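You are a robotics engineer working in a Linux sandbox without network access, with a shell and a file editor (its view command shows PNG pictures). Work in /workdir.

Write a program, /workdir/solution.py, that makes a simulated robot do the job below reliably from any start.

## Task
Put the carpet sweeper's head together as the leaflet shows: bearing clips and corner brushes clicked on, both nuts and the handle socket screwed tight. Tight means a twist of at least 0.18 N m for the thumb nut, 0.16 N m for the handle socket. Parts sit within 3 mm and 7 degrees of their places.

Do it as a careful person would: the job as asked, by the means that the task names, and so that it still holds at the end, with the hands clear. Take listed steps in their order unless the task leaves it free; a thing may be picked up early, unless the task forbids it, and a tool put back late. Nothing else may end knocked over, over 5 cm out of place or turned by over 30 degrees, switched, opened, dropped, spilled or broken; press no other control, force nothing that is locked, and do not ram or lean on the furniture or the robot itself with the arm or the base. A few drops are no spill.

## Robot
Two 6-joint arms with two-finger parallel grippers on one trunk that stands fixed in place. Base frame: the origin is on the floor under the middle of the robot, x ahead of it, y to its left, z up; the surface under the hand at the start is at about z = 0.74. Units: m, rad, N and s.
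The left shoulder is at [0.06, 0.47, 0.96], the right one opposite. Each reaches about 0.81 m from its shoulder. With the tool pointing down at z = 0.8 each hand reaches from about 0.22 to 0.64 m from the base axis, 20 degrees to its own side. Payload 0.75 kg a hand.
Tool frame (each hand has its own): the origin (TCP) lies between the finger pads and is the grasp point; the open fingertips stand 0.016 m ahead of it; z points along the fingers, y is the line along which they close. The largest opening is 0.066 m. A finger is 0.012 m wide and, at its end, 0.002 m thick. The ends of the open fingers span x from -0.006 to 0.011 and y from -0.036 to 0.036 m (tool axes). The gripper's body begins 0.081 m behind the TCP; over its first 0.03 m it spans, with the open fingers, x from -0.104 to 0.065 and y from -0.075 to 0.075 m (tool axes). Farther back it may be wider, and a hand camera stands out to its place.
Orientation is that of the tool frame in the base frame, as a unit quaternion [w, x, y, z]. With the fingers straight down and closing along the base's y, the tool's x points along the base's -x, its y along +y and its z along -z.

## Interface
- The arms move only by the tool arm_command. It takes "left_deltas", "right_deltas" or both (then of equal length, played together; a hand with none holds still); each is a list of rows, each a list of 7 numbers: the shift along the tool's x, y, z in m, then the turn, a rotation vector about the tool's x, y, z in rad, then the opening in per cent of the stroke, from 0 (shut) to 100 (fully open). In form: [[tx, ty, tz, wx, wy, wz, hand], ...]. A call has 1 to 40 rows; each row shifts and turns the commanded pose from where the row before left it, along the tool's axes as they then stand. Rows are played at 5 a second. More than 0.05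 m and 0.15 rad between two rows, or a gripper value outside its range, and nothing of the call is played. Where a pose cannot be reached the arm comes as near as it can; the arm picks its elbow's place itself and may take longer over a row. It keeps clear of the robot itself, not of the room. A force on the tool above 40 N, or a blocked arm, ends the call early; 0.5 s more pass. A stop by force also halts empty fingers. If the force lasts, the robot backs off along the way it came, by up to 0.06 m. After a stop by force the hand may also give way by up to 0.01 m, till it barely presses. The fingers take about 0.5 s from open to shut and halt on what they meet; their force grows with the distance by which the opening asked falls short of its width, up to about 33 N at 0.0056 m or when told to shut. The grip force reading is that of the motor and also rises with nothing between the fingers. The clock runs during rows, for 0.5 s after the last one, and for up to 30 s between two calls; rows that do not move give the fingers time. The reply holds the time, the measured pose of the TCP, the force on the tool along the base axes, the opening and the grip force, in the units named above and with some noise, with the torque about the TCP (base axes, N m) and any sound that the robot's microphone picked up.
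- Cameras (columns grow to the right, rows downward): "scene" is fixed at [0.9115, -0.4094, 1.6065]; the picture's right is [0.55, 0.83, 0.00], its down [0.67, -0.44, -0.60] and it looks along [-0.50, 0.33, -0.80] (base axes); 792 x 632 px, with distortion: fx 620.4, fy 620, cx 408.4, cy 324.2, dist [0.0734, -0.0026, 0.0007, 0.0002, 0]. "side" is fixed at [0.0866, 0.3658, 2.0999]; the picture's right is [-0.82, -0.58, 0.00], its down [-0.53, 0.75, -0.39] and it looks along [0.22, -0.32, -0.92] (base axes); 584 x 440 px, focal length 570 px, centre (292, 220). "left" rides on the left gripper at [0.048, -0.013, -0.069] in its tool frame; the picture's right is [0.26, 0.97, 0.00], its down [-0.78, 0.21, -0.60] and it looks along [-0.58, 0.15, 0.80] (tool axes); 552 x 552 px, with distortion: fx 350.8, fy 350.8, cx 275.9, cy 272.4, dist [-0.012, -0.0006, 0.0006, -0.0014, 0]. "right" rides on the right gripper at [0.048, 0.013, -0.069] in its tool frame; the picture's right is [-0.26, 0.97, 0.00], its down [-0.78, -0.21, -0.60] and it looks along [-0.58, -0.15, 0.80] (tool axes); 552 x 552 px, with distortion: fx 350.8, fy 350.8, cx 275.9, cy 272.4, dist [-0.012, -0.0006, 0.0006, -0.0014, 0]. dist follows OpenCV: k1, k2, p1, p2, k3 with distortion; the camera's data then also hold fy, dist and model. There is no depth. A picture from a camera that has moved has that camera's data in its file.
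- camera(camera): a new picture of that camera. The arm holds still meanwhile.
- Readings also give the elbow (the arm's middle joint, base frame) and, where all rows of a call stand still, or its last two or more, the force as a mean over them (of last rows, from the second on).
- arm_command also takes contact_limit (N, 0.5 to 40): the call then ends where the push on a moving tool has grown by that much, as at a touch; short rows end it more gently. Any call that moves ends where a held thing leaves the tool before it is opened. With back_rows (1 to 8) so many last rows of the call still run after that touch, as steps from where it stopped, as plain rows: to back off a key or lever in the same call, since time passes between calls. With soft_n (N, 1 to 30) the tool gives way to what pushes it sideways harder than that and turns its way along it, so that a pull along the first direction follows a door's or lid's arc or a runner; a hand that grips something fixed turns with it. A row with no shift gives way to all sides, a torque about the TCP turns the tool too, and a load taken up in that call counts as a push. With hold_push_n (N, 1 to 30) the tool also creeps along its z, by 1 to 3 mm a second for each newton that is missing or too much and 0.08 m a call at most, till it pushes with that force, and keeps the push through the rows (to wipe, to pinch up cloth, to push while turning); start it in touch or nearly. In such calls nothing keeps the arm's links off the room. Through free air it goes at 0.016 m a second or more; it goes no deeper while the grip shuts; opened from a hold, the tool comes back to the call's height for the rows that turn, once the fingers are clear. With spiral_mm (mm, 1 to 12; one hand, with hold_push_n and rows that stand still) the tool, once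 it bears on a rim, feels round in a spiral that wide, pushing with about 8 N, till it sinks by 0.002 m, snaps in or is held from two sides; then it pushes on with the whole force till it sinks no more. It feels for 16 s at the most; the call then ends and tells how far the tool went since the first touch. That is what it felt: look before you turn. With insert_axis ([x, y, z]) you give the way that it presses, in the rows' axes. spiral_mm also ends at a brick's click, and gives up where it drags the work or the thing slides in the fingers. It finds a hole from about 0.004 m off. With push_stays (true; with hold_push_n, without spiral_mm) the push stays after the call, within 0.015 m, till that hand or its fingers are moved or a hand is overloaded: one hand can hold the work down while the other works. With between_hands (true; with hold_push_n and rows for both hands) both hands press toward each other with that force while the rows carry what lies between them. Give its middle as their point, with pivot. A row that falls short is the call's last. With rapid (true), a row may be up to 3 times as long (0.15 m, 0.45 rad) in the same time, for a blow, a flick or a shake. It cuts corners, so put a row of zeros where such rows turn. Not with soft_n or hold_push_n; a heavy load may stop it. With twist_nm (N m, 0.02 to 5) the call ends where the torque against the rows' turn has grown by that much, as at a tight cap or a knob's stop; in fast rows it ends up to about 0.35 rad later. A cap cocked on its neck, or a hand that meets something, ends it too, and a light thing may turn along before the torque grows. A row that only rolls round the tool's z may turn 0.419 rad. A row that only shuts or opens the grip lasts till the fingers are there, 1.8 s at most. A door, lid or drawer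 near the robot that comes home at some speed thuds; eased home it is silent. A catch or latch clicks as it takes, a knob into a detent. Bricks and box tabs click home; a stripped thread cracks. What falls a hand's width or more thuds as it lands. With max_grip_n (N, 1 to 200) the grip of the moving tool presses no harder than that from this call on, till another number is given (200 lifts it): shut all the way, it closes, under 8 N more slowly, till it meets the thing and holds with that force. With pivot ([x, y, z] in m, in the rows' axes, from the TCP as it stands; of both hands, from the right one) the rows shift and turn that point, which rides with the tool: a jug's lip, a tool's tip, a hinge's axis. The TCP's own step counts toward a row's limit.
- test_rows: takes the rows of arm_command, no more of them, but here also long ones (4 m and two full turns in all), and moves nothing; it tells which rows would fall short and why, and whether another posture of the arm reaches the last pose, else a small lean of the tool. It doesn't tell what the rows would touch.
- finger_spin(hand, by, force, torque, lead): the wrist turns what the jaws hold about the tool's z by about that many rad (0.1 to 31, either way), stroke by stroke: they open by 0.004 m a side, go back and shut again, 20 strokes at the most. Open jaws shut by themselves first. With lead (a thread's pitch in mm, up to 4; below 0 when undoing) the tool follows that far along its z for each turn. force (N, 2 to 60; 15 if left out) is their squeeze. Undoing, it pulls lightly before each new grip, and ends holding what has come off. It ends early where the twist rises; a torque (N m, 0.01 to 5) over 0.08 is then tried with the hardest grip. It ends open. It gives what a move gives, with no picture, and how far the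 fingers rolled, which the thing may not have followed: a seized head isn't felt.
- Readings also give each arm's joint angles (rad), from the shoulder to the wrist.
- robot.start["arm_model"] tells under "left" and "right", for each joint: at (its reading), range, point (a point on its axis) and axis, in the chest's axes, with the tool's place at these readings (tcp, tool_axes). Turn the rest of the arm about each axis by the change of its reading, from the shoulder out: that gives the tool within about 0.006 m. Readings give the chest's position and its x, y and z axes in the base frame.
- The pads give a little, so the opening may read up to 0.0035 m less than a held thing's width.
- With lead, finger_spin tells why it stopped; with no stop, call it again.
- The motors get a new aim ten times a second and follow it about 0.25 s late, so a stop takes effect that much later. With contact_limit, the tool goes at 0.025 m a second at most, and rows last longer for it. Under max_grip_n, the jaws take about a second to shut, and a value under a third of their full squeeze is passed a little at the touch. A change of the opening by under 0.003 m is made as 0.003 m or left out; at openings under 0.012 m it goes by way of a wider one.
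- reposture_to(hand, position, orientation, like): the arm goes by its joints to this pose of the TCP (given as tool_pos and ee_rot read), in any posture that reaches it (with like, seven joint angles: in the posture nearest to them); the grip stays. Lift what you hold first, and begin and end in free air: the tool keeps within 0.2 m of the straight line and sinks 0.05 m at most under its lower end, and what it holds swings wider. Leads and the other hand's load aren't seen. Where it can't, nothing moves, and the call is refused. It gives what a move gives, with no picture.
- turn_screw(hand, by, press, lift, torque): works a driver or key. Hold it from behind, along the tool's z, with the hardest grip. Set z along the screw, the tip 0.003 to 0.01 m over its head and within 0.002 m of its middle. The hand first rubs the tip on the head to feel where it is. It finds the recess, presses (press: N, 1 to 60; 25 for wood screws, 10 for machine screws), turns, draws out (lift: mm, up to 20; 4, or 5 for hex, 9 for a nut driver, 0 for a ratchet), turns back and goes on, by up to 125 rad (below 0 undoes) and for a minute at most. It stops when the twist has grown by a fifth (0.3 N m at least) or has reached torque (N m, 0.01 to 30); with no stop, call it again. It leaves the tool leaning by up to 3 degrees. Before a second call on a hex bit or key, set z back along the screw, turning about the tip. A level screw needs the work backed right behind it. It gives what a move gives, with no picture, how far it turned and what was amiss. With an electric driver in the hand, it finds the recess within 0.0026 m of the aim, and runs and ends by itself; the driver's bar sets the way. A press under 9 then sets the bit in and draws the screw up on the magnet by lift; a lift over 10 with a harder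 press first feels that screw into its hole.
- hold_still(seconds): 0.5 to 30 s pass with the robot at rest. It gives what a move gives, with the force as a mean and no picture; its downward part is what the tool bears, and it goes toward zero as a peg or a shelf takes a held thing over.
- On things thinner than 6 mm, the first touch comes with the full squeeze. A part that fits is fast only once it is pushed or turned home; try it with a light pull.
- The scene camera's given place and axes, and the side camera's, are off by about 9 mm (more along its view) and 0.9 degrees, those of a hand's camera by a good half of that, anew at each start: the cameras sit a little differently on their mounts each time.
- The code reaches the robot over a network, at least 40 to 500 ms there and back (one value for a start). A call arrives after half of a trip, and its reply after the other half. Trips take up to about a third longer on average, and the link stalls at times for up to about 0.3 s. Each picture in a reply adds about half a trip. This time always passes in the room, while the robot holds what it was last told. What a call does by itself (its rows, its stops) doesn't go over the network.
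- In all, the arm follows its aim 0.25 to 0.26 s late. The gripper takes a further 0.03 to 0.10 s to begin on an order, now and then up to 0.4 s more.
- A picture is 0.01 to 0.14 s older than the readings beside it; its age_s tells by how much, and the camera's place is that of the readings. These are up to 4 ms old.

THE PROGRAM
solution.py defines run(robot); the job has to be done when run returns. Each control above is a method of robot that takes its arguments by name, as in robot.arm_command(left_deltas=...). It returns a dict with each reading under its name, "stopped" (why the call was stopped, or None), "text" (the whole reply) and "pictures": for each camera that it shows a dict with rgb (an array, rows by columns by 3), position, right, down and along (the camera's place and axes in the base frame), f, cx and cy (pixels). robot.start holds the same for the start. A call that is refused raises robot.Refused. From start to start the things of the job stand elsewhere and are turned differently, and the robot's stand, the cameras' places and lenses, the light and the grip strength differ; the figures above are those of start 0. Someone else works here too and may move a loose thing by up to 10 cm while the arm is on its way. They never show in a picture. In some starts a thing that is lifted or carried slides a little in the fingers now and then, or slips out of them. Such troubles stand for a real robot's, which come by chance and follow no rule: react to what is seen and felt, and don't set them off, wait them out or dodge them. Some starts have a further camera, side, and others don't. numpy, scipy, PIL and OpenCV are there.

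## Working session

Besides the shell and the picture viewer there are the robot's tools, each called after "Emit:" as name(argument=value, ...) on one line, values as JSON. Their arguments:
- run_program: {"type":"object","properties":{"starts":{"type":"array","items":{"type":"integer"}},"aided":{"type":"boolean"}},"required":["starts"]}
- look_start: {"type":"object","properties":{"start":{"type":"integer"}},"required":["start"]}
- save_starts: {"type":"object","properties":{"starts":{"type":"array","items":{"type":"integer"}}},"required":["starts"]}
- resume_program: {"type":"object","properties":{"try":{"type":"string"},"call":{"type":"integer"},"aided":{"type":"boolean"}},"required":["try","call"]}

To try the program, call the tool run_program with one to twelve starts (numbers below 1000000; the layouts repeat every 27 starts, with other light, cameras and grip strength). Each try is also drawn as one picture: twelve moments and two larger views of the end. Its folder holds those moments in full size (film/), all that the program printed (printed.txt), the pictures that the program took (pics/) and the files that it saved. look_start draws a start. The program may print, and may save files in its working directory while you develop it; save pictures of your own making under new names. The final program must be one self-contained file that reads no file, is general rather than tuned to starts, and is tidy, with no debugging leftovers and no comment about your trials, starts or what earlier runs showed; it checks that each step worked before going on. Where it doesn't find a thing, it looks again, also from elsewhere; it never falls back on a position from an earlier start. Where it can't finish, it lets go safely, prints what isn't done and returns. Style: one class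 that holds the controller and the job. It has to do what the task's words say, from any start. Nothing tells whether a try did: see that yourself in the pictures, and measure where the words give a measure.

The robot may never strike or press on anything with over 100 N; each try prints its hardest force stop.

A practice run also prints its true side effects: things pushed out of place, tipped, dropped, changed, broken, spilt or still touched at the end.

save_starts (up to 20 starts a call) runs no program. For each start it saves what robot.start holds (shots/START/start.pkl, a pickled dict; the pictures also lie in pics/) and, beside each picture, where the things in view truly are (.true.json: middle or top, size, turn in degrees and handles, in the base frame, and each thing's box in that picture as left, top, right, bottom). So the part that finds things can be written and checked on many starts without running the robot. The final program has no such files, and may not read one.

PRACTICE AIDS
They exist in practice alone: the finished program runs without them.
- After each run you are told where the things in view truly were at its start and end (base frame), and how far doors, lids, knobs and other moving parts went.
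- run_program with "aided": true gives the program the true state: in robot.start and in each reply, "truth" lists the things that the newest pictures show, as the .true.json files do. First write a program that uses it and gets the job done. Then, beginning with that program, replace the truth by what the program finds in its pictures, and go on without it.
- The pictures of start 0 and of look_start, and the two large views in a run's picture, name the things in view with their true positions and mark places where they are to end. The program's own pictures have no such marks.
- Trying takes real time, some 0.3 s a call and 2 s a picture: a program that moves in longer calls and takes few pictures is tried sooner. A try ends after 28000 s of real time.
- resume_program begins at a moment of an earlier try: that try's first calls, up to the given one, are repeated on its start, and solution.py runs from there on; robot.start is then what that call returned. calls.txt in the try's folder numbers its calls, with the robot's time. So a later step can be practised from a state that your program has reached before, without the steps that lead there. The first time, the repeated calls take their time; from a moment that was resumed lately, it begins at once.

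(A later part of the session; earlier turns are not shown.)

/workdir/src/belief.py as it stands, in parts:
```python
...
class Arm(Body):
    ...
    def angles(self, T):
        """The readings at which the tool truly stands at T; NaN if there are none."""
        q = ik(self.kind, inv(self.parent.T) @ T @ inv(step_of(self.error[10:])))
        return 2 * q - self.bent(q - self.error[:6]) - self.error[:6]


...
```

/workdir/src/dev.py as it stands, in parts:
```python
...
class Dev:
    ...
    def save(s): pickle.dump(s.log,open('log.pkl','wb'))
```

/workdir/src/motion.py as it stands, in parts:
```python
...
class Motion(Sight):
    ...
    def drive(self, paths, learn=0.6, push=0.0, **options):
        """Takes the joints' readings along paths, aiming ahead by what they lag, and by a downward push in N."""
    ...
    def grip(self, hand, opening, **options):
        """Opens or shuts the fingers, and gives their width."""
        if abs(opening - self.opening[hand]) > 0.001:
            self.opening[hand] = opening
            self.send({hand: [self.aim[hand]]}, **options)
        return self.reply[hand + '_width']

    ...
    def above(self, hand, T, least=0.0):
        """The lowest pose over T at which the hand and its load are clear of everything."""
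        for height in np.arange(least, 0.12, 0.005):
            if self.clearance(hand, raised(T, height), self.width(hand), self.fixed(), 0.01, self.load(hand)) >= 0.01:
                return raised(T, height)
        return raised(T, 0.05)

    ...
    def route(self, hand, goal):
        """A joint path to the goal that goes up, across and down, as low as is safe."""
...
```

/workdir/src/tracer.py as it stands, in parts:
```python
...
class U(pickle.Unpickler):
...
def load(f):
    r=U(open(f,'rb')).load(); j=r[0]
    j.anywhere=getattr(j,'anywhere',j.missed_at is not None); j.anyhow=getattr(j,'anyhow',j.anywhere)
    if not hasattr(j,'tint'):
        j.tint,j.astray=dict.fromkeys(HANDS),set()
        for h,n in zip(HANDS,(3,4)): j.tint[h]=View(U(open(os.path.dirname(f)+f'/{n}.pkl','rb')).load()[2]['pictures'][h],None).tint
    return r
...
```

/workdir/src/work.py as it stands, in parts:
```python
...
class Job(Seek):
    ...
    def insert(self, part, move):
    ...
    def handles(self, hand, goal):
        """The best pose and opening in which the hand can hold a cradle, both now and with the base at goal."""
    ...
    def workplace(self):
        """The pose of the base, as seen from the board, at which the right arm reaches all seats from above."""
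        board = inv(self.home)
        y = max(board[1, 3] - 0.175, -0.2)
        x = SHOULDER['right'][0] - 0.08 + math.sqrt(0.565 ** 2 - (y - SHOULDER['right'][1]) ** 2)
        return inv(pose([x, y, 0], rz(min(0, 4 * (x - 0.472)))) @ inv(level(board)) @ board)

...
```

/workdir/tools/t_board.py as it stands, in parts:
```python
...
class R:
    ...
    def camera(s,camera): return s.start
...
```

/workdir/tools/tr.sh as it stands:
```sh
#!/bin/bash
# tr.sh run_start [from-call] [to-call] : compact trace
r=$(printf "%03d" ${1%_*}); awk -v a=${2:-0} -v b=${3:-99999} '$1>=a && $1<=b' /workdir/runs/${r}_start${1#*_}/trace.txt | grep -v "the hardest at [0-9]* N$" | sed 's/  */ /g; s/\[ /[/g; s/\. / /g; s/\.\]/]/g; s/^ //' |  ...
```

View /workdir/v/a.png

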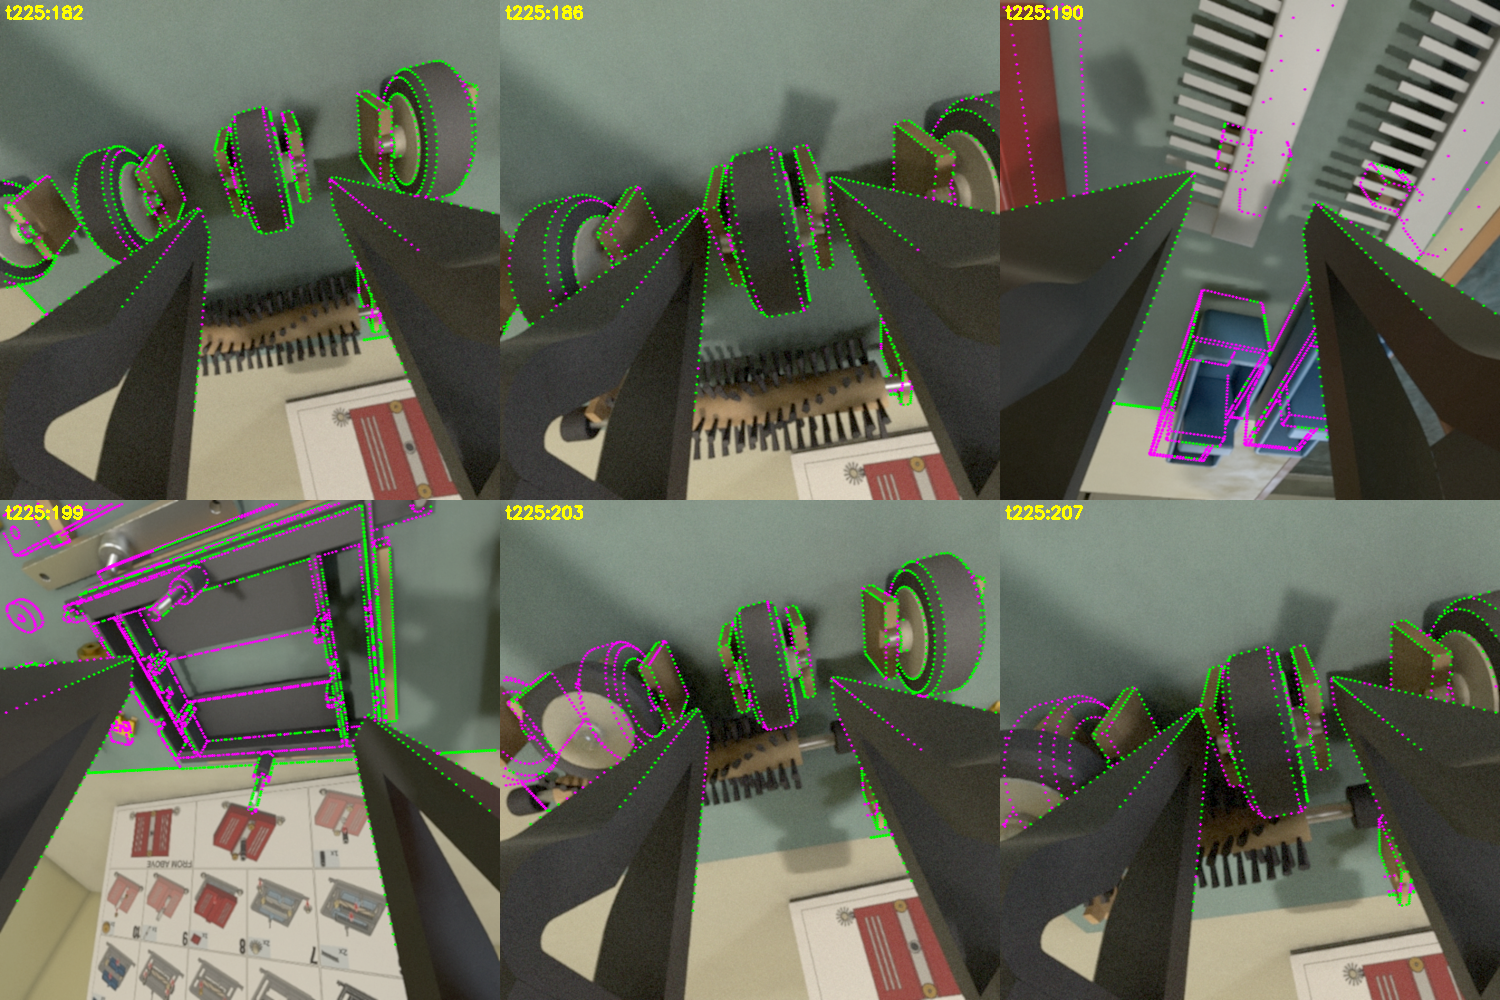

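```bash
cd /workdir; python - <<'E'
import sys; sys.path.insert(0,'src')
from tracer import *
np.set_printoptions(precision=4)
for n in (179,182,186,190,199,203):
    j,h,pic,truth=U(open(f'runs/042_start225/snap/{n}.pkl','rb')).load()
    r=j.reply
    print(n,h,r['time'],r['right_tool_pos'],r['left_tool_pos'],r['right_force'],r['right_width'],r['right_gripper_force'],'board',inv(j.base.T)[:3,3].round(3).tolist())
    print('    ',[(x['name'].split()[-1],x['centre'],x.get('yaw')) for x in truth])
f=open('runs/042_start225/mech.pkl','rb'); L=[]
while 1:
    try: L.append(pickle.load(f))
    except EOFError: break
for i,e in enumerate(L):
    for h,aim,r in e:
        if h=='left' and i<130 or 96<i<108: print(i,h,r['tool_pos'],r['force'],r['moment'],r['width'],r['gripper_force'])
E
```

```text
179 right 289.4 [0.4908, -0.1351, 0.7996] [0.3589, 0.4712, 0.9937] [0.2, -0.1, -4.8] 0.0358 0.1 board [0.516, 0.024, 0.75]
     [('roller', [0.57, -0.285, 0.773], 0.0), ('wheel', [0.48, -0.195, 0.773], 0.0), ('wheel', [0.48, -0.253, 0.773], 0.0), ('pan', [0.358, 0.397, 0.771], 87.0), ('comb', [0.365, 0.185, 0.771], -90.0), ('wheel', [0.48, -0.311, 0.773], 0.0), ('wheel', [0.48, -0.369, 0.773], 0.0), ('pan', [0.302, 0.365, 0.771], -90.0), ('comb', [0.305, 0.185, 0.771], -90.0), ('hood', [0.52, 0.325, 0.772], -90.0), ('yoke', [0.365, -0.035, 0.775], 0.0), ('clip', [0.362, -0.17, 0.752], 162.0), ('brush', [0.388, -0.289, 0.759], -34.0), ('nut', [0.493, -0.137, 0.755], -148.0), ('clip', [0.562, -0.156, 0.752], -23.0), ('brush', [0.404, -0.225, 0.759], 115.0)]
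182 right 293.1 [0.4831, -0.2547, 0.8153] [0.3588, 0.4712, 0.9939] [1.8, 1.9, -0.4] 0.041 0.1 board [0.516, 0.024, 0.75]
     [('roller', [0.57, -0.285, 0.773], 0.0), ('wheel', [0.48, -0.195, 0.773], 0.0), ('wheel', [0.48, -0.253, 0.773], 0.0), ('pan', [0.358, 0.397, 0.771], 87.0), ('comb', [0.365, 0.185, 0.771], -90.0), ('wheel', [0.48, -0.311, 0.773], 0.0), ('wheel', [0.48, -0.369, 0.773], 0.0), ('pan', [0.302, 0.365, 0.771], -90.0), ('comb', [0.305, 0.185, 0.771], -90.0), ('hood', [0.52, 0.325, 0.772], -90.0), ('yoke', [0.365, -0.035, 0.775], 0.0), ('clip', [0.362, -0.17, 0.752], 162.0), ('brush', [0.388, -0.289, 0.759], -34.0), ('nut', [0.493, -0.137, 0.755], -148.0), ('clip', [0.562, -0.156, 0.752], -23.0), ('brush', [0.404, -0.225, 0.759], 115.0)]
186 right 297.1 [0.4824, -0.255, 0.7756] [0.3586, 0.4714, 0.9939] [0.7, 0.2, 2.8] 0.041 0.0 board [0.516, 0.024, 0.75]
     [('roller', [0.57, -0.285, 0.773], 0.0), ('wheel', [0.48, -0.195, 0.773], 0.0), ('wheel', [0.48, -0.253, 0.773], 0.0), ('pan', [0.358, 0.397, 0.771], 87.0), ('comb', [0.365, 0.185, 0.771], -90.0), ('wheel', [0.48, -0.311, 0.773], 0.0), ('wheel', [0.48, -0.369, 0.773], 0.0), ('pan', [0.302, 0.365, 0.771], -90.0), ('comb', [0.305, 0.185, 0.771], -90.0), ('hood', [0.52, 0.325, 0.772], -90.0), ('yoke', [0.365, -0.035, 0.775], 0.0), ('clip', [0.362, -0.17, 0.752], 162.0), ('brush', [0.388, -0.289, 0.759], -34.0), ('nut', [0.493, -0.137, 0.755], -148.0), ('clip', [0.562, -0.156, 0.752], -23.0), ('brush', [0.404, -0.225, 0.759], 115.0)]
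190 left 302.9 [0.4807, -0.2535, 0.7717] [0.3668, 0.2568, 0.8079] [1.8, 1.5, 3.9] 0.0307 29.4 board [0.516, 0.024, 0.75]
     [('roller', [0.521, -0.309, 0.774], -179.0), ('wheel', [0.479, -0.194, 0.778], -2.0), ('wheel', [0.479, -0.252, 0.778], -179.0), ('pan', [0.35, 0.408, 0.772], 90.0), ('comb', [0.374, 0.205, 0.765], -94.0), ('wheel', [0.479, -0.321, 0.791], -75.0), ('wheel', [0.696, -0.606, 0.761], 49.0), ('pan', [0.295, 0.376, 0.772], -88.0), ('comb', [0.313, 0.209, 0.766], -94.0), ('hood', [0.526, 0.328, 0.774], -89.0), ('yoke', [0.399, -0.039, 0.773], 0.0), ('clip', [0.342, -0.154, 0.757], 75.0), ('brush', [0.387, -0.253, 0.765], -105.0), ('nut', [0.462, -0.12, 0.765], -111.0), ('clip', [0.552, -0.147, 0.757], 75.0), ('brush', [0.399, -0.235, 0.758], 137.0)]
199 left 320.7 [0.3602, -0.4691, 0.9908] [0.4461, 0.0985, 0.9405] [6.3, 1.1, -0.4] 0.0387 0.1 board [0.516, 0.024, 0.75]
     [('roller', [0.521, -0.309, 0.768], 180.0), ('wheel', [0.479, -0.194, 0.773], 0.0), ('wheel', [0.479, -0.252, 0.773], 180.0), ('pan', [0.35, 0.408, 0.771], 90.0), ('comb', [0.374, 0.205, 0.763], -94.0), ('wheel', [0.479, -0.321, 0.786], -76.0), ('wheel', [0.709, -0.598, 0.755], 94.0), ('pan', [0.295, 0.376, 0.771], -88.0), ('comb', [0.313, 0.209, 0.763], -94.0), ('hood', [0.526, 0.328, 0.772], -89.0), ('yoke', [0.399, -0.04, 0.769], 0.0), ('clip', [0.342, -0.154, 0.752], 90.0), ('brush', [0.389, -0.279, 0.76], 175.0), ('nut', [0.462, -0.12, 0.761], -111.0), ('clip', [0.552, -0.147, 0.752], -39.0), ('brush', [0.384, -0.249, 0.76], -174.0)]
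203 right 330.2 [0.4841, -0.2559, 0.8155] [0.361, 0.4699, 0.9906] [-4.0, -1.9, -2.6] 0.0419 0.0 board [0.518, 0.023, 0.75]
     [('roller', [0.521, -0.309, 0.768], 180.0), ('wheel', [0.479, -0.194, 0.773], 0.0), ('wheel', [0.479, -0.252, 0.773], 180.0), ('pan', [0.35, 0.408, 0.771], 90.0), ('comb', [0.374, 0.205, 0.763], -94.0), ('wheel', [0.479, -0.32, 0.786], -76.0), ('wheel', [0.709, -0.598, 0.755], 94.0), ('pan', [0.295, 0.376, 0.771], -88.0), ('comb', [0.313, 0.209, 0.763], -94.0), ('hood', [0.526, 0.328, 0.772], -89.0), ('yoke', [0.399, -0.04, 0.769], 0.0), ('clip', [0.342, -0.154, 0.752], 90.0), ('brush', [0.389, -0.279, 0.76], 175.0), ('nut', [0.462, -0.12, 0.761], -111.0), ('clip', [0.552, -0.147, 0.752], -39.0), ('brush', [0.384, -0.249, 0.76], -174.0)]
0 left [0.3604, 0.4704, 0.9912] [8.7, -1.4, 2.0] [0.04, 0.22, -0.03] 0.0659 0.1
10 left [0.2998, 0.0975, 0.8314] [-5.3, 8.3, -0.3] [-0.13, -0.13, -0.05] 0.0659 0.1
11 left [0.3613, 0.4705, 0.9922] [8.0, -1.3, 1.4] [0.03, -0.22, -0.03] 0.0659 0.0
20 left [0.4212, 0.1503, 0.9621] [-11.0, 7.9, -2.9] [-0.05, -0.26, 0.02] 0.0659 0.0
21 left [0.4674, 0.3774, 0.9854] [11.1, -1.4, 0.1] [-0.06, -0.19, 0.09] 0.0659 0.0
23 left [0.3668, 0.3027, 0.9834] [9.2, -4.4, 0.6] [-0.16, -0.18, 0.02] 0.0659 0.0
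24 left [0.328, 0.4288, 0.915] [8.2, -0.1, 0.3] [0.05, 0.22, -0.03] 0.0659 0.1
25 left [0.2706, 0.4012, 0.9106] [7.7, 0.0, -0.3] [0.08, 0.21, -0.08] 0.0659 0.1
59 left [0.3123, 0.0337, 0.8296] [-6.1, 9.5, 1.0] [0.16, 0.14, -0.04] 0.0659 0.0
60 left [0.3618, 0.4702, 0.9921] [8.3, -0.3, 0.6] [-0.04, -0.18, 0.01] 0.0659 0.0
86 left [0.3668, 0.2568, 0.8079] [-4.4, 4.0, 2.8] [0.18, 0.15, -0.03] 0.0339 0.1
89 left [0.3671, 0.2567, 0.8386] [-1.1, 0.7, -4.8] [-0.13, -0.15, 0.04] 0.0339 0.0
91 left [0.4454, 0.0992, 0.94] [-10.3, 9.4, -2.3] [-0.1, -0.17, 0.07] 0.0659 0.1
92 left [0.362, 0.469, 0.9909] [8.9, -0.5, 0.5] [-0.08, -0.21, -0.02] 0.0659 0.1
97 left [0.366, 0.2554, 0.8129] [-5.5, 4.7, 1.5] [0.08, 0.09, 0.01] 0.0339 0.1
98 right [0.4817, -0.2538, 0.7744] [1.2, 0.1, -1.4] [-0.03, 0.16, 0.0] 0.0387 0.0
99 right [0.4827, -0.2533, 0.8061] [1.5, 0.4, -5.4] [0.11, -0.21, 0.0] 0.0387 0.1
100 left [0.3653, 0.2564, 0.8432] [-0.9, 1.8, -5.7] [-0.14, -0.14, 0.02] 0.0339 0.2
101 right [0.3612, -0.4692, 0.991] [7.8, 1.7, -0.5] [-0.11, -0.3, -0.05] 0.0387 0.1
102 left [0.4665, 0.097, 0.9425] [-11.9, 6.7, -1.6] [-0.05, -0.13, 0.09] 0.0659 0.0
103 left [0.4266, 0.1193, 0.9558] [10.7, -7.9, 0.1] [-0.08, -0.02, 0.04] 0.0659 0.1
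104 left [0.3603, 0.4689, 0.9922] [7.9, -1.1, 1.3] [-0.06, -0.25, -0.01] 0.0659 0.0
105 right [0.4799, -0.2555, 0.8141] [-5.1, -3.3, 2.4] [-0.08, 0.21, -0.01] 0.0419 0.0
106 right [0.4815, -0.2546, 0.7947] [-0.2, -0.4, 3.2] [-0.08, 0.25, -0.03] 0.0419 0.2
107 right [0.483, -0.2527, 0.7773] [0.6, 0.8, 3.2] [-0.18, 0.14, 0.03] 0.0419 0.0
109 left [0.3721, 0.2553, 0.8153] [-7.4, 5.2, 2.4] [0.14, 0.17, -0.06] 0.0339 0.0
112 left [0.3709, 0.2555, 0.8456] [-1.0, 1.3, -5.3] [-0.15, -0.15, 0.05] 0.0339 0.2
114 left [0.3939, 0.1413, 0.9506] [-7.5, 5.5, -2.5] [-0.06, -0.22, 0.07] 0.0659 0.2
115 left [0.361, 0.4705, 0.991] [7.6, 0.5, 0.9] [-0.08, -0.22, 0.0] 0.0659 0.0
120 left [0.3694, 0.2542, 0.816] [-5.4, 3.7, 1.3] [0.07, 0.08, -0.04] 0.0339 0.0
121 left [0.3717, 0.2546, 0.7942] [-0.5, -0.3, 4.1] [0.06, 0.22, -0.04] 0.0339 0.0
122 left [0.373, 0.2538, 0.782] [-5.0, 4.5, 21.1] [0.27, 0.63, -0.18] 0.0349 3.4
123 left [0.3751, 0.2526, 0.7817] [-4.1, 3.9, 18.8] [0.12, 0.04, -0.01] 0.0125 30.3
124 left [0.3368, 0.0935, 0.7839] [-1.4, 12.8, 13.7] [-0.23, -0.13, 0.07] 0.0061 29.8
125 left [0.3316, 0.0849, 0.7837] [0.1, 12.8, 15.0] [-0.05, -0.28, 0.04] 0.0061 30.1
127 left [0.3313, 0.0845, 0.7838] [-1.4, 1.6, -1.8] [-0.18, -0.18, -0.03] 0.0342 0.0
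129 left [0.3302, 0.0861, 0.8351] [-0.8, 0.7, -5.3] [-0.19, -0.09, 0.01] 0.0342 0.0
```

```bash
cd /workdir; python - <<'E'
from PIL import Image
a=[Image.open(f'runs/042_start225/film/{n}.png') for n in ('06_271s','07_338s')]
print(a[0].size)
w,h=a[0].size
o=Image.new('RGB',(2*w,h)); o.paste(a[0],(0,0)); o.paste(a[1],(w,0)); o.save('v/b.png')
E
```

```text
(640, 400)
```

View /workdir/v/b.png

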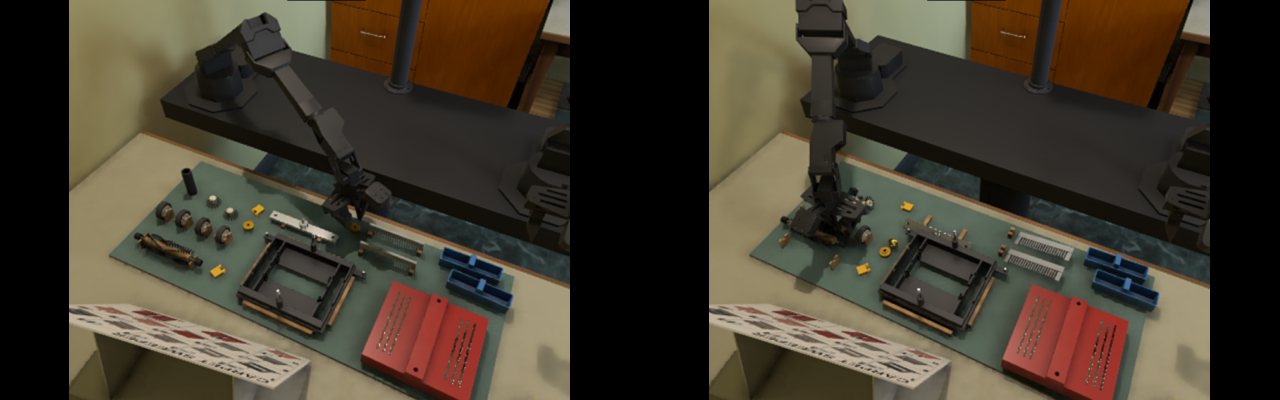

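```bash
cd /workdir; cat > solution.py <<'E'
import sys; sys.path.insert(0,'/workdir/src')
from tracer import *
def run(robot):
    j,h,pic,truth=U(open('/workdir/runs/042_start225/snap/186.pkl','rb')).load()
    class L:
        start=robot.start; Refused=robot.Refused
        def __getattr__(s,name):
            def call(**kw):
                r=getattr(robot,name)(**kw)
                if name!='camera': print(name,r['time'],r['right_tool_pos'],r['right_force'],r['right_width'],r['right_gripper_force'],r['left_tool_pos'],[l for l in r['text'].split('\n') if 'heard' in l])
                return r
            return call
    j.robot=L()
    j.grip('right',0,max_grip_n=200)
    for _ in range(4): j.robot.hold_still(seconds=1)
    r=j.robot.camera(camera='scene'); print([(x['name'].split()[-1],x['centre']) for x in r['truth']][:6])
    j.tied=True
    T,o=j.handles('left',j.workplace()); j.opening['left']=o
    path=j.route('left',j.angles('left',j.above('left',T,0.04)))
    for k in range(0,len(path),4): j.drive({'left':path[k:k+4]},learn=0)
    r=j.robot.camera(camera='scene'); print([(x['name'].split()[-1],x['centre']) for x in r['truth']][:6])
E
```

```text
(no output)
```

Emit:
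resume_program(try="042_start225", call=186, aided=true)

```text
start 225: the program ran to its end; ended at 310 s after 11 calls; force stops 0; side effects: sweep board is still touched; picture: runs/043_start225/film.png
truly, at the start (base frame, m): brush roller middle [0.57, -0.285, 0.773], turned 0.0 degrees; sweeper wheel middle [0.48, -0.195, 0.773], turned 0.0 degrees; sweeper wheel middle [0.48, -0.253, 0.773], turned 0.0 degrees; fluff pan middle [0.358, 0.397, 0.771], turned 87.0 degrees; brush comb middle [0.365, 0.185, 0.771], turned -90.0 degrees; sweeper wheel middle [0.48, -0.311, 0.773], turned 0.0 degrees; sweeper wheel middle [0.48, -0.369, 0.773], turned 0.0 degrees; fluff pan middle [0.302, 0.365, 0.771], turned -90.0 degrees; brush comb middle [0.305, 0.185, 0.771], turned -90.0 degrees; sweeper hood middle [0.52, 0.325, 0.772], turned -90.0 degrees; handle yoke middle [0.365, -0.035, 0.775], turned 0.0 degrees; bearing clip middle [0.362, -0.17, 0.752], turned 162.0 degrees; corner brush middle [0.299, -0.317, 0.759], turned 26.0 degrees; thumb nut middle [0.309, 0.08, 0.755], turned -75.0 degrees; bearing clip middle [0.562, -0.156, 0.752], turned -23.0 degrees; corner brush middle [0.278, -0.167, 0.759], turned -96.0 degrees
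truly, at the end (base frame, m): brush roller middle [0.57, -0.285, 0.773], turned 0.0 degrees; sweeper wheel middle [0.48, -0.195, 0.773], turned 0.0 degrees; sweeper wheel middle [0.48, -0.253, 0.773], turned 0.0 degrees; fluff pan middle [0.358, 0.397, 0.771], turned 87.0 degrees; brush comb middle [0.365, 0.185, 0.771], turned -90.0 degrees; sweeper wheel middle [0.48, -0.311, 0.773], turned 0.0 degrees; sweeper wheel middle [0.48, -0.369, 0.773], turned 0.0 degrees; fluff pan middle [0.302, 0.365, 0.771], turned -90.0 degrees; brush comb middle [0.305, 0.185, 0.771], turned -90.0 degrees; sweeper hood middle [0.52, 0.325, 0.772], turned -90.0 degrees; handle yoke middle [0.365, -0.035, 0.775], turned 0.0 degrees; bearing clip middle [0.362, -0.17, 0.752], turned 168.0 degrees; corner brush middle [0.388, -0.289, 0.759], turned -34.0 degrees; thumb nut middle [0.493, -0.137, 0.755], turned -148.0 degrees; bearing clip middle [0.562, -0.156, 0.752], turned -25.0 degrees; corner brush middle [0.404, -0.225, 0.759], turned 115.0 degrees
arm_command 298.2 [0.4824, -0.2544, 0.775] [-2.9, -1.6, 6.6] 0.0307 29.9 [0.3588, 0.4713, 0.9938] []
hold_still 299.8 [0.4824, -0.2543, 0.775] [-1.0, -0.2, 6.2] 0.0307 30.2 [0.3588, 0.4714, 0.9939] []
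hold_still 301.4 [0.4824, -0.2543, 0.775] [-2.0, -0.9, 5.0] 0.0307 30.0 [0.3588, 0.4714, 0.9939] []
hold_still 303.0 [0.4824, -0.2543, 0.775] [-0.3, -0.5, 5.6] 0.0307 30.1 [0.3588, 0.4714, 0.994] []
hold_still 304.5 [0.4824, -0.2543, 0.775] [-0.4, -0.3, 5.7] 0.0307 29.9 [0.3588, 0.4714, 0.994] []
[('roller', [0.57, -0.285, 0.773]), ('wheel', [0.48, -0.195, 0.773]), ('wheel', [0.48, -0.253, 0.773]), ('pan', [0.358, 0.397, 0.771]), ('comb', [0.365, 0.185, 0.771]), ('wheel', [0.48, -0.311, 0.773])]
arm_command 306.2 [0.4823, -0.2544, 0.775] [-0.2, -0.4, 5.7] 0.0307 29.9 [0.3845, 0.4181, 0.9486] []
arm_command 307.7 [0.4823, -0.2543, 0.775] [-0.1, -1.4, 4.0] 0.0307 29.7 [0.3909, 0.3495, 0.8913] []
arm_command 309.1 [0.4824, -0.2543, 0.775] [0.0, 0.2, 4.2] 0.0307 30.3 [0.3774, 0.2792, 0.8292] []
arm_command 310.3 [0.4824, -0.2543, 0.775] [-0.3, 0.3, 5.0] 0.0307 29.9 [0.3661, 0.2559, 0.8081] []
[('roller', [0.57, -0.285, 0.773]), ('wheel', [0.48, -0.195, 0.773]), ('wheel', [0.48, -0.253, 0.773]), ('pan', [0.358, 0.397, 0.771]), ('comb', [0.365, 0.185, 0.771]), ('wheel', [0.48, -0.311, 0.773])]
```

```bash
cd /workdir; for s in 220 221 223 224 226 227; do echo "== $s"; grep -n -E "TROUBLE|heard: thud|!!" runs/042_start$s/trace.txt | grep -v "heard: snap" | cut -c1-170 | grep -v -i "twist\|torque" | head; done; echo; W=170 tools/tr.sh 42_226 | grep -B14 -A14 "TROUBLE the nut was"
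```

```text
== 220
142: 149   269    !! arm_command stopped in row 8 (right hand): the held thing left the tool
143: 150   270    TROUBLE stopped in row 8 (right hand): the held thing left the tool; the commanded pose is now the measured one
842: 849  1421    TROUBLE the nut was missed
== 221
121: 123   212    !! arm_command stopped in row 6 (right hand): the held thing left the tool
122: 124   213    TROUBLE stopped in row 6 (right hand): the held thing left the tool; the commanded pose is now the measured one
735: 726  1139    TROUBLE the nut was missed
764: 759  1184    !! arm_command stopped in row 1 (right hand): the held thing left the tool
766: 761  1186    TROUBLE the nut was missed
== 223
760: 754  1138     !! arm_command stopped in row 6 (right hand): the held thing left the tool
761: 755  1138     TROUBLE stopped in row 6 (right hand): the held thing left the tool; the commanded pose is now the measured one
== 224
149: 162   256    TROUBLE the roller does not sit right
== 226
823: 824  1473    TROUBLE the nut was missed
== 227
873: 882  1450    TROUBLE the nut was missed

808 1447 see r S0.73 b0.73 f0.75 
809 1448 shift r miss [-0.1 0.3 -0.8] F [-14 -9 -1] w40.3 
810 1448 see r S0.72 b0.74 f0.75 
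811 1452 grip r 0.0 -> 25.3
814 1457 roll True [0.5, 0.2, 2.1] [-0.14, 0.24, 0.01] q6 2.64 w 0.0253 12.6
815 1459 grip r 40.0 -> 40.3
816 1460 shift r miss [0.9 1.2 0.5] F [-1 -0 -5] w40.3 
818 1464 see r S0.67 b0.73 f0.59 
818 1464 stroke True [1.9 -0.4 1.4] [0 0.3 -5.2] s0.69 [([0.531, -0.157, 0.839], 65.0)]
819 1466 shift r miss [0.4 -0.7 -2.2] F [-10 -6 1] w40.3 
820 1466 see r S0.66 b0.71 f0.68 
821 1468 shift r miss [0.5 0.4 0.2] F [-0 -0 -5] w40.3 
822 1468 see r S0.55 b0.77 f0.72 
823 1472 grip r 0.0 -> 0.0
824 1473 TROUBLE the nut was missed
824 1473 withdraw
826 1475 grip r 8.0 -> 7.9
827 1478 shift r miss [-0.3 -0 0.3] F [-0 1 -5] w7.9 
829 1480 grip l 8.0 -> 7.9
829 1480 seek
829 1480 install nut [80 0 91]
829 1480 screw nut@[82 -1 92]t0
832 1483 see r S0.68 b0.70 f0.20 
833 1486 shift r miss [0.5 -0.5 1.6] F [2 2 4] w40.0 
834 1486 see r S0.71 b0.73 f0.64 
835 1487 shift r miss [-0.8 -0.4 -1.8] F [-13 -10 -1] w40.0 
836 1487 see r S0.71 b0.71 f0.72 
837 1490 grip r 0.0 -> 26.0
840 1495 !! arm_command stopped in row 5 (right hand): the torque grew by the amount asked ([0.01, -0.12, -0.12], 0.0238)
```

```bash
cd /workdir; W=170 tools/tr.sh 42_220 836 850; W=170 tools/tr.sh 42_221 712 765;  W=170 tools/tr.sh 42_227 868 883; python tools/snap.py -n 4 -s 380 -c nut -z 2.6 42_226:810,822 42_220:847 42_221:724,758 42_227:880 42_226:836,820
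```

```text
836 1402 grip r 0.0 -> 25.8
839 1407 roll True [-0.5, -1.3, -2.9] [-0.02, 0.06, 0.03] q6 2.64 w 0.0252 12.5
840 1408 grip r 40.0 -> 40.3
841 1410 shift r miss [-0.5 0.3 2.3] F [-0 -0 -5] w40.3 
843 1413 see r S0.69 b0.76 f0.47 
843 1413 stroke True [1.4 -0.6 4.7] [0 0.1 -4.8] s0.71 [([0.281, -0.328, 0.755], 22.0)]
844 1416 shift r miss [-0.3 -2 -3.4] F [-8 -7 0] w40.3 
845 1416 see r S0.67 b0.73 f0.38 
846 1418 shift r miss [0.6 0.2 2.5] F [-0 -0 -4] w40.3 
847 1418 see r S0.73 b0.80 f0.43 
848 1420 grip r 0.0 -> 7.0
849 1421 TROUBLE the nut was missed
849 1421 withdraw
712 1118 see r S0.66 b0.71 f0.45 
713 1121 grip r 0.0 -> 25.5
716 1126 roll True [-5.8, -4.1, 4.7] [0.16, -0.04, 0.05] q6 2.64 w 0.0252 15.1
717 1127 grip r 40.0 -> 40.1
718 1128 shift r miss [0.1 -0.2 2.2] F [0 1 -5] w40.1 
720 1132 see r S0.71 b0.74 f0.53 
720 1132 stroke True [0.7 0.1 2.8] [-0 -0.1 3 ] s0.70 [([0.556, -0.199, 0.842], -123.0)]
721 1134 shift r miss [-1.6 -1 -3.1] F [-14 -8 -1] w40.1 
722 1134 see r S0.65 b0.71 f0.45 
723 1136 shift r miss [3.2 2 7.1] F [14 7 -1] w40.1 
724 1136 see r S0.69 b0.74 f0.49 
725 1138 grip r 0.0 -> 0.0
726 1139 TROUBLE the nut was missed
726 1139 withdraw
728 1141 grip r 8.0 -> 8.2
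729 1144 shift r miss [0.4 0.3 1.4] F [0 1 -4] w8.2 
731 1146 grip l 8.0 -> 8.2
731 1146 seek
731 1146 install nut [80 0 91]
731 1146 screw nut@[80 -1 94]t0
734 1148 see r S0.71 b0.73 f0.53 
735 1150 shift r miss [-0.2 0.1 0 ] F [2 1 3] w40.1 
736 1150 see r S0.69 b0.72 f0.45 
737 1152 grip r 0.0 -> 26.2
740 1158 roll True [-1.9, -1.3, 5.1] [-0.11, 0.27, 0.01] q6 2.64 w 0.0262 12.7
741 1159 grip r 40.0 -> 40.5
742 1160 shift r miss [1 0.6 1.8] F [0 0 -5] w40.5 
744 1163 see r S0.71 b0.74 f0.50 
744 1163 stroke True [0.8 0.1 1.9] [-0 -0.1 3 ] s0.70 [([0.556, -0.2, 0.841], -66.0)]
745 1165 shift r miss [0.1 0.3 -0.7] F [2 1 3] w40.5 
746 1165 see r S0.65 b0.72 f0.45 
747 1167 grip r 0.0 -> 25.2
750 1173 roll True [-11.8, -6.1, 1.8] [0.09, -0.01, 0.04] q6 2.63 w 0.0252 12.8
751 1174 grip r 40.0 -> 40.1
752 1175 shift r miss [1 0.1 1.7] F [0 -0 -5] w40.1 
754 1178 see r S0.71 b0.74 f0.50 
754 1178 stroke True [0.8 0.1 1 ] [-0 -0.2 3 ] s0.70 [([0.556, -0.2, 0.84], -9.0)]
755 1180 shift r miss [-0.1 -0.5 -1.7] F [2 1 2] w40.1 
756 1180 see r S0.66 b0.71 f0.46 
757 1182 shift r miss [2.1 0.9 5.4] F [1 -1 -3] w40.1 
758 1182 see r S0.64 b0.73 f0.48 
759 1184 !! arm_command stopped in row 1 (right hand): the held thing left the tool
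760 1185 grip r 0.0 -> 0.0
761 1186 TROUBLE the nut was missed
761 1186 withdraw
763 1188 grip r 8.0 -> 8.2
764 1190 shift r miss [0.8 0.4 3.4] F [8 4 -2] w8.2 
765 1191 seek
765 1191 install nut [80 0 91]
765 1191 screw nut@[80 -1 92]t0
868 1428 see r S0.63 b0.70 f0.73 
869 1430 grip r 0.0 -> 25.6
872 1436 roll True [5.5, 3.1, 0.1] [-0.09, 0.13, 0.05] q6 2.63 w 0.0252 14.4
873 1437 grip r 40.0 -> 40.0
874 1438 shift r miss [0.2 -0.8 2.9] F [2 2 -4] w40.0 
876 1442 see r S0.59 b0.69 f0.48 
876 1442 stroke True [3.3 -0.3 4 ] [0.1 0.2 -0.5] s0.71 [([0.285, -0.477, 0.755], -169.0)]
877 1445 shift r miss [-0.8 -0.6 -3.5] F [-15 -8 -1] w40.0 
878 1445 see r S0.62 b0.70 f0.74 
879 1446 shift r miss [0.9 1.7 4.3] F [-0 -0 -5] w40.0 
880 1446 see r S0.64 b0.71 f0.70 
881 1449 grip r 0.0 -> 0.0
882 1450 TROUBLE the nut was missed
882 1450 withdraw
```

View /workdir/v/a.png

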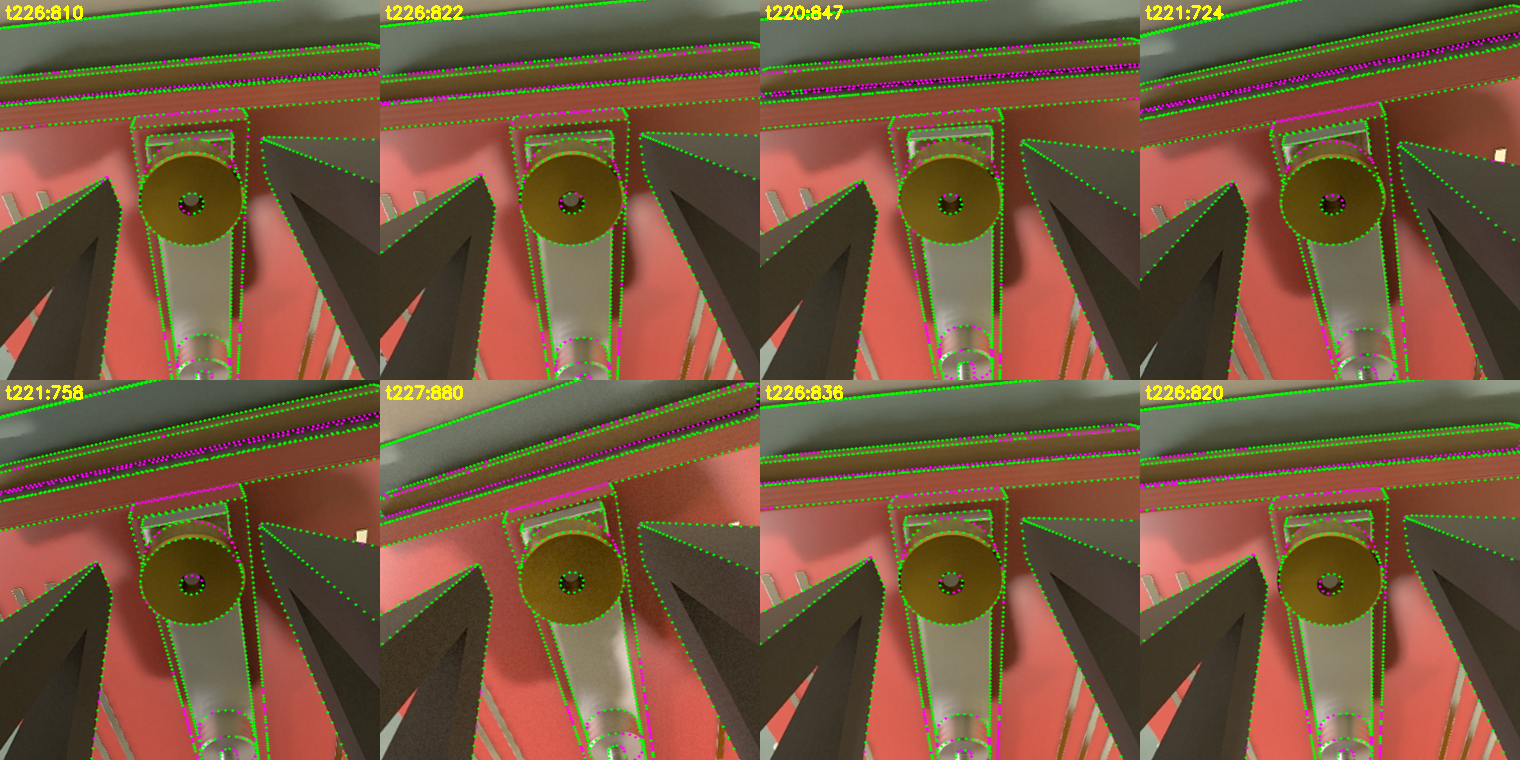

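```bash
cd /workdir; W=170 tools/tr.sh 42_220 140 175 | grep -v "shift\|plan"; echo; W=170 tools/tr.sh 42_221 118 150 | grep -v "shift\|plan"; echo;  W=170 tools/tr.sh 42_223 748 800 | grep -v "shift\|plan"; echo; W=170 tools/tr.sh 42_224 140 190
```

```text
142 257 see r S0.69 b0.72 f0.67 nut s0.67 [-249.8 -38.4 1.2] t14
144 260 see r S0.66 b0.71 f0.62 nut s0.69 [-250 -38.4 1.3] t14
146 262 see r S0.65 b0.64 f0.68 nut s0.72 [-250.1 -38.4 1.4] t14
147 264 grip r 0.0 -> 25.2
148 266 put nut@[-249 -38 26]t14 r>[-154 -194 7]
149 269 !! arm_command stopped in row 8 (right hand): the held thing left the tool
150 270 TROUBLE stopped in row 8 (right hand): the held thing left the tool; the commanded pose is now the measured one
150 270 withdraw
152 272 grip r 8.0 -> 8.1
153 273 seek
156 277 see r S0.71 b0.73 f0.76 
156 277 stock cpu 0.4 nut[-180 -134 7]:1.65
156 277 examine nut [-180 -134 7]
159 281 see r S0.70 b0.74 f0.71 
159 281 adopt nut [-180 -134 8] 0.0020
159 281 tidy
159 281 pick nut@[-180 -134 7]t0 r>[-154 -194 7]
162 288 see r S0.64 b0.69 f0.00 nut s0.78 [-180.3 -133.3 7.3] t0
164 291 see r S0.68 b0.75 f0.00 nut s0.79 [-180.3 -133.2 7.4] t0 wheel:0.28
166 293 see r S0.67 b0.69 f0.00 nut s0.73 [-180.3 -133.2 7.4] t0 wheel:0.45
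168 295 see r S0.64 b0.75 f0.00 nut s0.75 [-180.4 -133.1 7.4] t0 wheel:0.33
170 297 see r S0.67 b0.73 f0.00 nut s0.74 [-180.3 -133.2 7.4] t0 wheel:0.40
171 299 grip r 0.0 -> 25.5
172 301 put nut@[-179 -132 36]t0 r>[-154 -194 7]
175 305 see r S0.63 b0.66 f0.00 nut s0.70 [-152.4 -194.3 31.2] t2 in hand [0 -0 13.9]

119 207 see r S0.70 b0.82 f0.00 nut s0.78 [-258.6 -29.3 -0.7] t0
121 208 see r S0.60 b0.73 f0.00 nut s0.76 [-258.5 -29.3 -0.8] t0
122 210 grip r 0.0 -> 25.8
123 212 !! arm_command stopped in row 6 (right hand): the held thing left the tool
124 213 TROUBLE stopped in row 6 (right hand): the held thing left the tool; the commanded pose is now the measured one
124 213 withdraw
126 215 grip r 8.0 -> 8.2
127 216 seek
130 219 see r S0.77 b0.77 f0.72 
130 219 stock cpu 0.5 nut[-256 -24 -1]:1.71
130 219 examine nut [-256 -24 -1]
134 232 see l S0.66 b0.73 f0.64 
134 232 adopt nut [-256 -24 -0] 0.0020
134 232 tidy
134 232 pick nut@[-256 -24 -1]t0 r>[-122 -242 7]
138 244 see r S0.70 b0.82 f0.00 nut s0.75 [-256.2 -24.3 -0.9] t0
140 247 see r S0.73 b0.81 f0.00 nut s0.73 [-256.2 -24.4 -0.8] t0
142 248 see r S0.70 b0.79 f0.00 nut s0.73 [-256.2 -24.4 -0.8] t0
144 250 see r S0.70 b0.79 f0.00 nut s0.74 [-256.2 -24.4 -0.8] t0
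146 251 see r S0.72 b0.80 f0.00 nut s0.73 [-256.1 -24.4 -0.8] t0
148 252 see r S0.72 b0.79 f0.00 nut s0.74 [-256.1 -24.5 -0.8] t0
149 254 grip r 0.0 -> 25.8
150 256 put nut@[-256 -24 22]t0 r>[-122 -242 7]

748 1131 see r S0.77 b0.78 f0.00 hood s0.77 [-18.5 278.8 24.5] t0
750 1132 see r S0.76 b0.75 f0.00 hood s0.76 [-18.5 278.8 24.5] t0
752 1133 see r S0.78 b0.75 f0.00 hood s0.78 [-18.5 278.9 24.5] t0
753 1135 grip r 0.0 -> 33.4
754 1138 !! arm_command stopped in row 6 (right hand): the held thing left the tool
755 1138 TROUBLE stopped in row 6 (right hand): the held thing left the tool; the commanded pose is now the measured one
755 1138 withdraw
757 1140 grip r 8.0 -> 8.0
758 1141 seek
762 1153 see l S0.69 b0.66 f0.75 roller:0.45 pan:0.34 comb:0.44
762 1153 stock cpu 0.4 hood[-18 276 25]:1.70
762 1153 examine hood [-18 276 25]
765 1157 see l S0.71 b0.68 f0.77 
765 1157 adopt hood [-18 276 25] 0.0020
765 1157 install hood [0 0 52]
765 1157 insert hood@[-18 276 24]t0 r>[-1 -0 52]SEAT
765 1157 pick hood@[-18 276 24]t0 r>[-1 -0 52]SEAT
769 1170 see r S0.81 b0.73 f0.00 hood s0.81 [-18.1 276.3 24.5] t0
771 1172 see r S0.79 b0.74 f0.00 hood s0.80 [-18.1 276.4 24.5] t0
773 1174 see r S0.75 b0.60 f0.00 hood s0.75 [-18 276.4 24.5] t0
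775 1175 see r S0.76 b0.72 f0.00 hood s0.76 [-18 276.4 24.5] t0
777 1176 see r S0.76 b0.74 f0.00 hood s0.76 [-18 276.5 24.5] t0
779 1178 see r S0.78 b0.75 f0.00 hood s0.77 [-18 276.5 24.5] t0
780 1180 grip r 0.0 -> 33.4
784 1186 see r S0.00 b0.00 f0.00 hood s0.79 err [0 -1.9 76.2] [-0.1 -0.3 -0 ] in hand [-11.2 -0.1 26.1]
786 1188 see r S0.00 b0.00 f0.00 hood s0.78 err [0.3 -0.4 36.2] [-0.2 -0.1 -0.1] in hand [-11.2 -0.1 26.1]
788 1189 see r S0.00 b0.00 f0.00 hood s0.80 err [-1.3 -1 35.8] [-0.3 0.2 -0.2] in hand [-11.2 -0.2 26.1]
794 1197 see r S0.00 b0.00 f0.00 hood s0.78 err [-0.3 -1 -1 ] [-0.3 -1.1 -0.1] in hand [-11 -0.2 26.3]
794 1197 release hood@[-1 -1 51]t1 r>[-1 -0 52]SEAT 
795 1199 grip r 44.0 -> 44.1
797 1201 see r S0.72 b0.60 f0.57 hood s0.80 err [-1.3 -0.4 -0.2] [-0.2 -0.5 -0.1]
797 1201 == step 18 call 797
797 1201 install yoke [0 0 93]
797 1201 insert yoke@[-145 -60 27]t0 r>[-1 -1 93]SEAT
797 1201 pick yoke@[-145 -60 27]t0 r>[-1 -1 93]SEAT
800 1207 see r S0.69 b0.73 f0.40 yoke s0.75 [-145 -59.8 26.7] t0

140 228 shift r miss [-0 0.4 -0.5] F [1 1 3] w56.0 
141 228 see r S0.74 b0.75 f0.70 roller s0.86 [59.6 -310.2 24.6] t0
142 229 shift r miss [0.4 -0.1 0.2] F [2 -0 4] w56.0 
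143 229 see r S0.74 b0.77 f0.73 roller s0.86 [59.6 -310.2 24.6] t0
144 231 grip r 0.0 -> 39.4
145 233 shift r miss [-1.6 -0.5 -1.4] F [-1 -1 -7] w39.4 
149 242 see r S0.74 b0.63 f0.68 roller s0.77 err [0 0.8 37.3] [0.2 0.1 0 ] in hand [4.2 0 11.2]
150 244 shift r miss [-0.6 -0.3 0.2] F [2 2 3] w39.4 [-0.5 -0.2 13.6] [0.2 -0.1 0 ]
151 244 see r S0.72 b0.53 f0.64 roller s0.83 err [-0.7 -0.7 13.8] [0.4 -0.1 0.1] in hand [4.9 0 11.2]
152 245 shift r miss [-0.6 -1.4 -1.9] F [-10 -7 0] w39.4 [-0.6 -1.4 11.6] [-0 0.1 0.1]
153 245 see r S0.76 b0.64 f0.70 roller s0.74 err [-0.6 -1.6 11.6] [0.1 0.1 0.1] in hand [5.2 0 11.2]
154 247 shift r miss [-0.6 -1.2 -2.5] F [-8 -6 2] w39.4 [-0.7 -1.2 3.1] [-0 0.5 0.1]
155 248 shift r miss [0.6 0 0.9] F [-1 -2 7] w39.4 [0.6 0.1 -0.1] [0.1 0.1 -0.1]
156 248 see r S0.72 b0.70 f0.67 roller s0.81 err [0.4 0.1 -0 ] [0.2 0 -0.1] in hand [5.4 -0 11.2]
156 248 release roller@[0 -0 28]t0 r>[-0 -0 28]SEAT 
157 250 grip r 50.0 -> 50.2
158 252 shift r miss [0.2 0.7 0.8] F [-0 -2 -6] w50.2 
159 252 see r S0.72 b0.66 f0.66 roller s0.73 err [0.4 -0.2 0 ] [0.6 0.1 -0.1]
162 256 see r S0.67 b0.75 f0.63 roller s0.53 err [0.6 2.1 -0.7] [0.3 0.1 -0 ]
162 256 TROUBLE the roller does not sit right
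162 256 withdraw
164 258 seek
164 258 install roller [0 0 28]
164 258 plan roller@[0 2 27]t0 r>[-0 -0 28]SEAT lean 0 0 goal tilt 0 cpu 0.0
164 258 insert roller@[0 2 27]t0 r>[-0 -0 28]SEAT
164 258 pick roller@[0 2 27]t0 r>[-0 -0 28]SEAT
167 261 see r S0.70 b0.71 f0.66 roller s0.73 err [0.6 2.1 -1 ] [0.1 0.1 -0.1]
168 264 shift r miss [0.3 -0.4 -0.4] F [-1 0 4] w56.0 
169 264 see r S0.70 b0.76 f0.65 roller s0.81 err [0.6 2 -1.1] [0.3 0.1 -0 ] pan:0.44
170 265 shift r miss [0.4 0.2 1.5] F [3 1 3] w56.0 
171 265 see r S0.69 b0.80 f0.64 roller s0.80 err [0.6 1.9 -1.1] [0.4 0.1 -0.1] pan:0.16
172 266 shift r miss [0.1 -0.1 0.1] F [2 1 3] w56.0 
173 266 see r S0.69 b0.81 f0.65 roller s0.81 err [0.6 1.8 -1.2] [0.4 0.1 -0.1] pan:0.11
174 268 grip r 0.0 -> 39.4
175 271 shift r miss [-0.5 -0.3 -1.4] F [-1 -1 -6] w39.4 [-0.1 1.5 37.4] [0.3 0.2 -0 ]
178 273 see r S0.72 b0.58 f0.68 roller s0.79 err [0.7 1.1 38.4] [0.4 -0.1 -0 ] in hand [3.6 -0 10.4]
179 275 shift r miss [0.4 0.2 0.3] F [3 0 3] w39.4 [0.4 0.2 13.8] [0 -0.1 0 ]
180 275 see r S0.75 b0.69 f0.69 roller s0.81 err [0.7 0.2 13.7] [0.1 -0 0.1] in hand [3.7 -0 10.4]
181 277 shift r miss [-0.7 -0.7 -1.5] F [2 2 2] w39.4 [-0.7 -0.7 6.3] [-0.2 0.3 0 ]
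182 278 shift r miss [-0.8 -1 -0.7] F [1 0 6] w39.4 [-0.8 -1 -0.4] [-0.1 0.2 0 ]
183 278 see r S0.73 b0.73 f0.67 roller s0.80 err [-0.6 -1.1 -0.4] [-0.1 0.2 -0.1] in hand [3.9 -0 10.4]
183 278 release roller@[-1 -1 27]t0 r>[-0 -0 28]SEAT 
184 280 grip r 50.0 -> 50.2
185 282 shift r miss [-0.1 0.1 0.2] F [-1 -1 -6] w50.2 
186 282 see r S0.73 b0.66 f0.66 roller s0.75 err [-0.6 -1.6 -0.5] [0.3 0.2 -0 ]
189 285 see r S0.65 b0.75 f0.64 roller s0.57 err [-0.5 -0.4 -0.7] [0.1 0.2 0 ]
189 285 == step 4 call 189
189 285 install clip [0 72 42]
189 285 plan clip@[11 -170 4]t90 r>[46 -178 4] lean 0 0 goal tilt 90 cpu 1.1
189 285 pick clip@[11 -170 4]t90 r>[46 -178 4]
```

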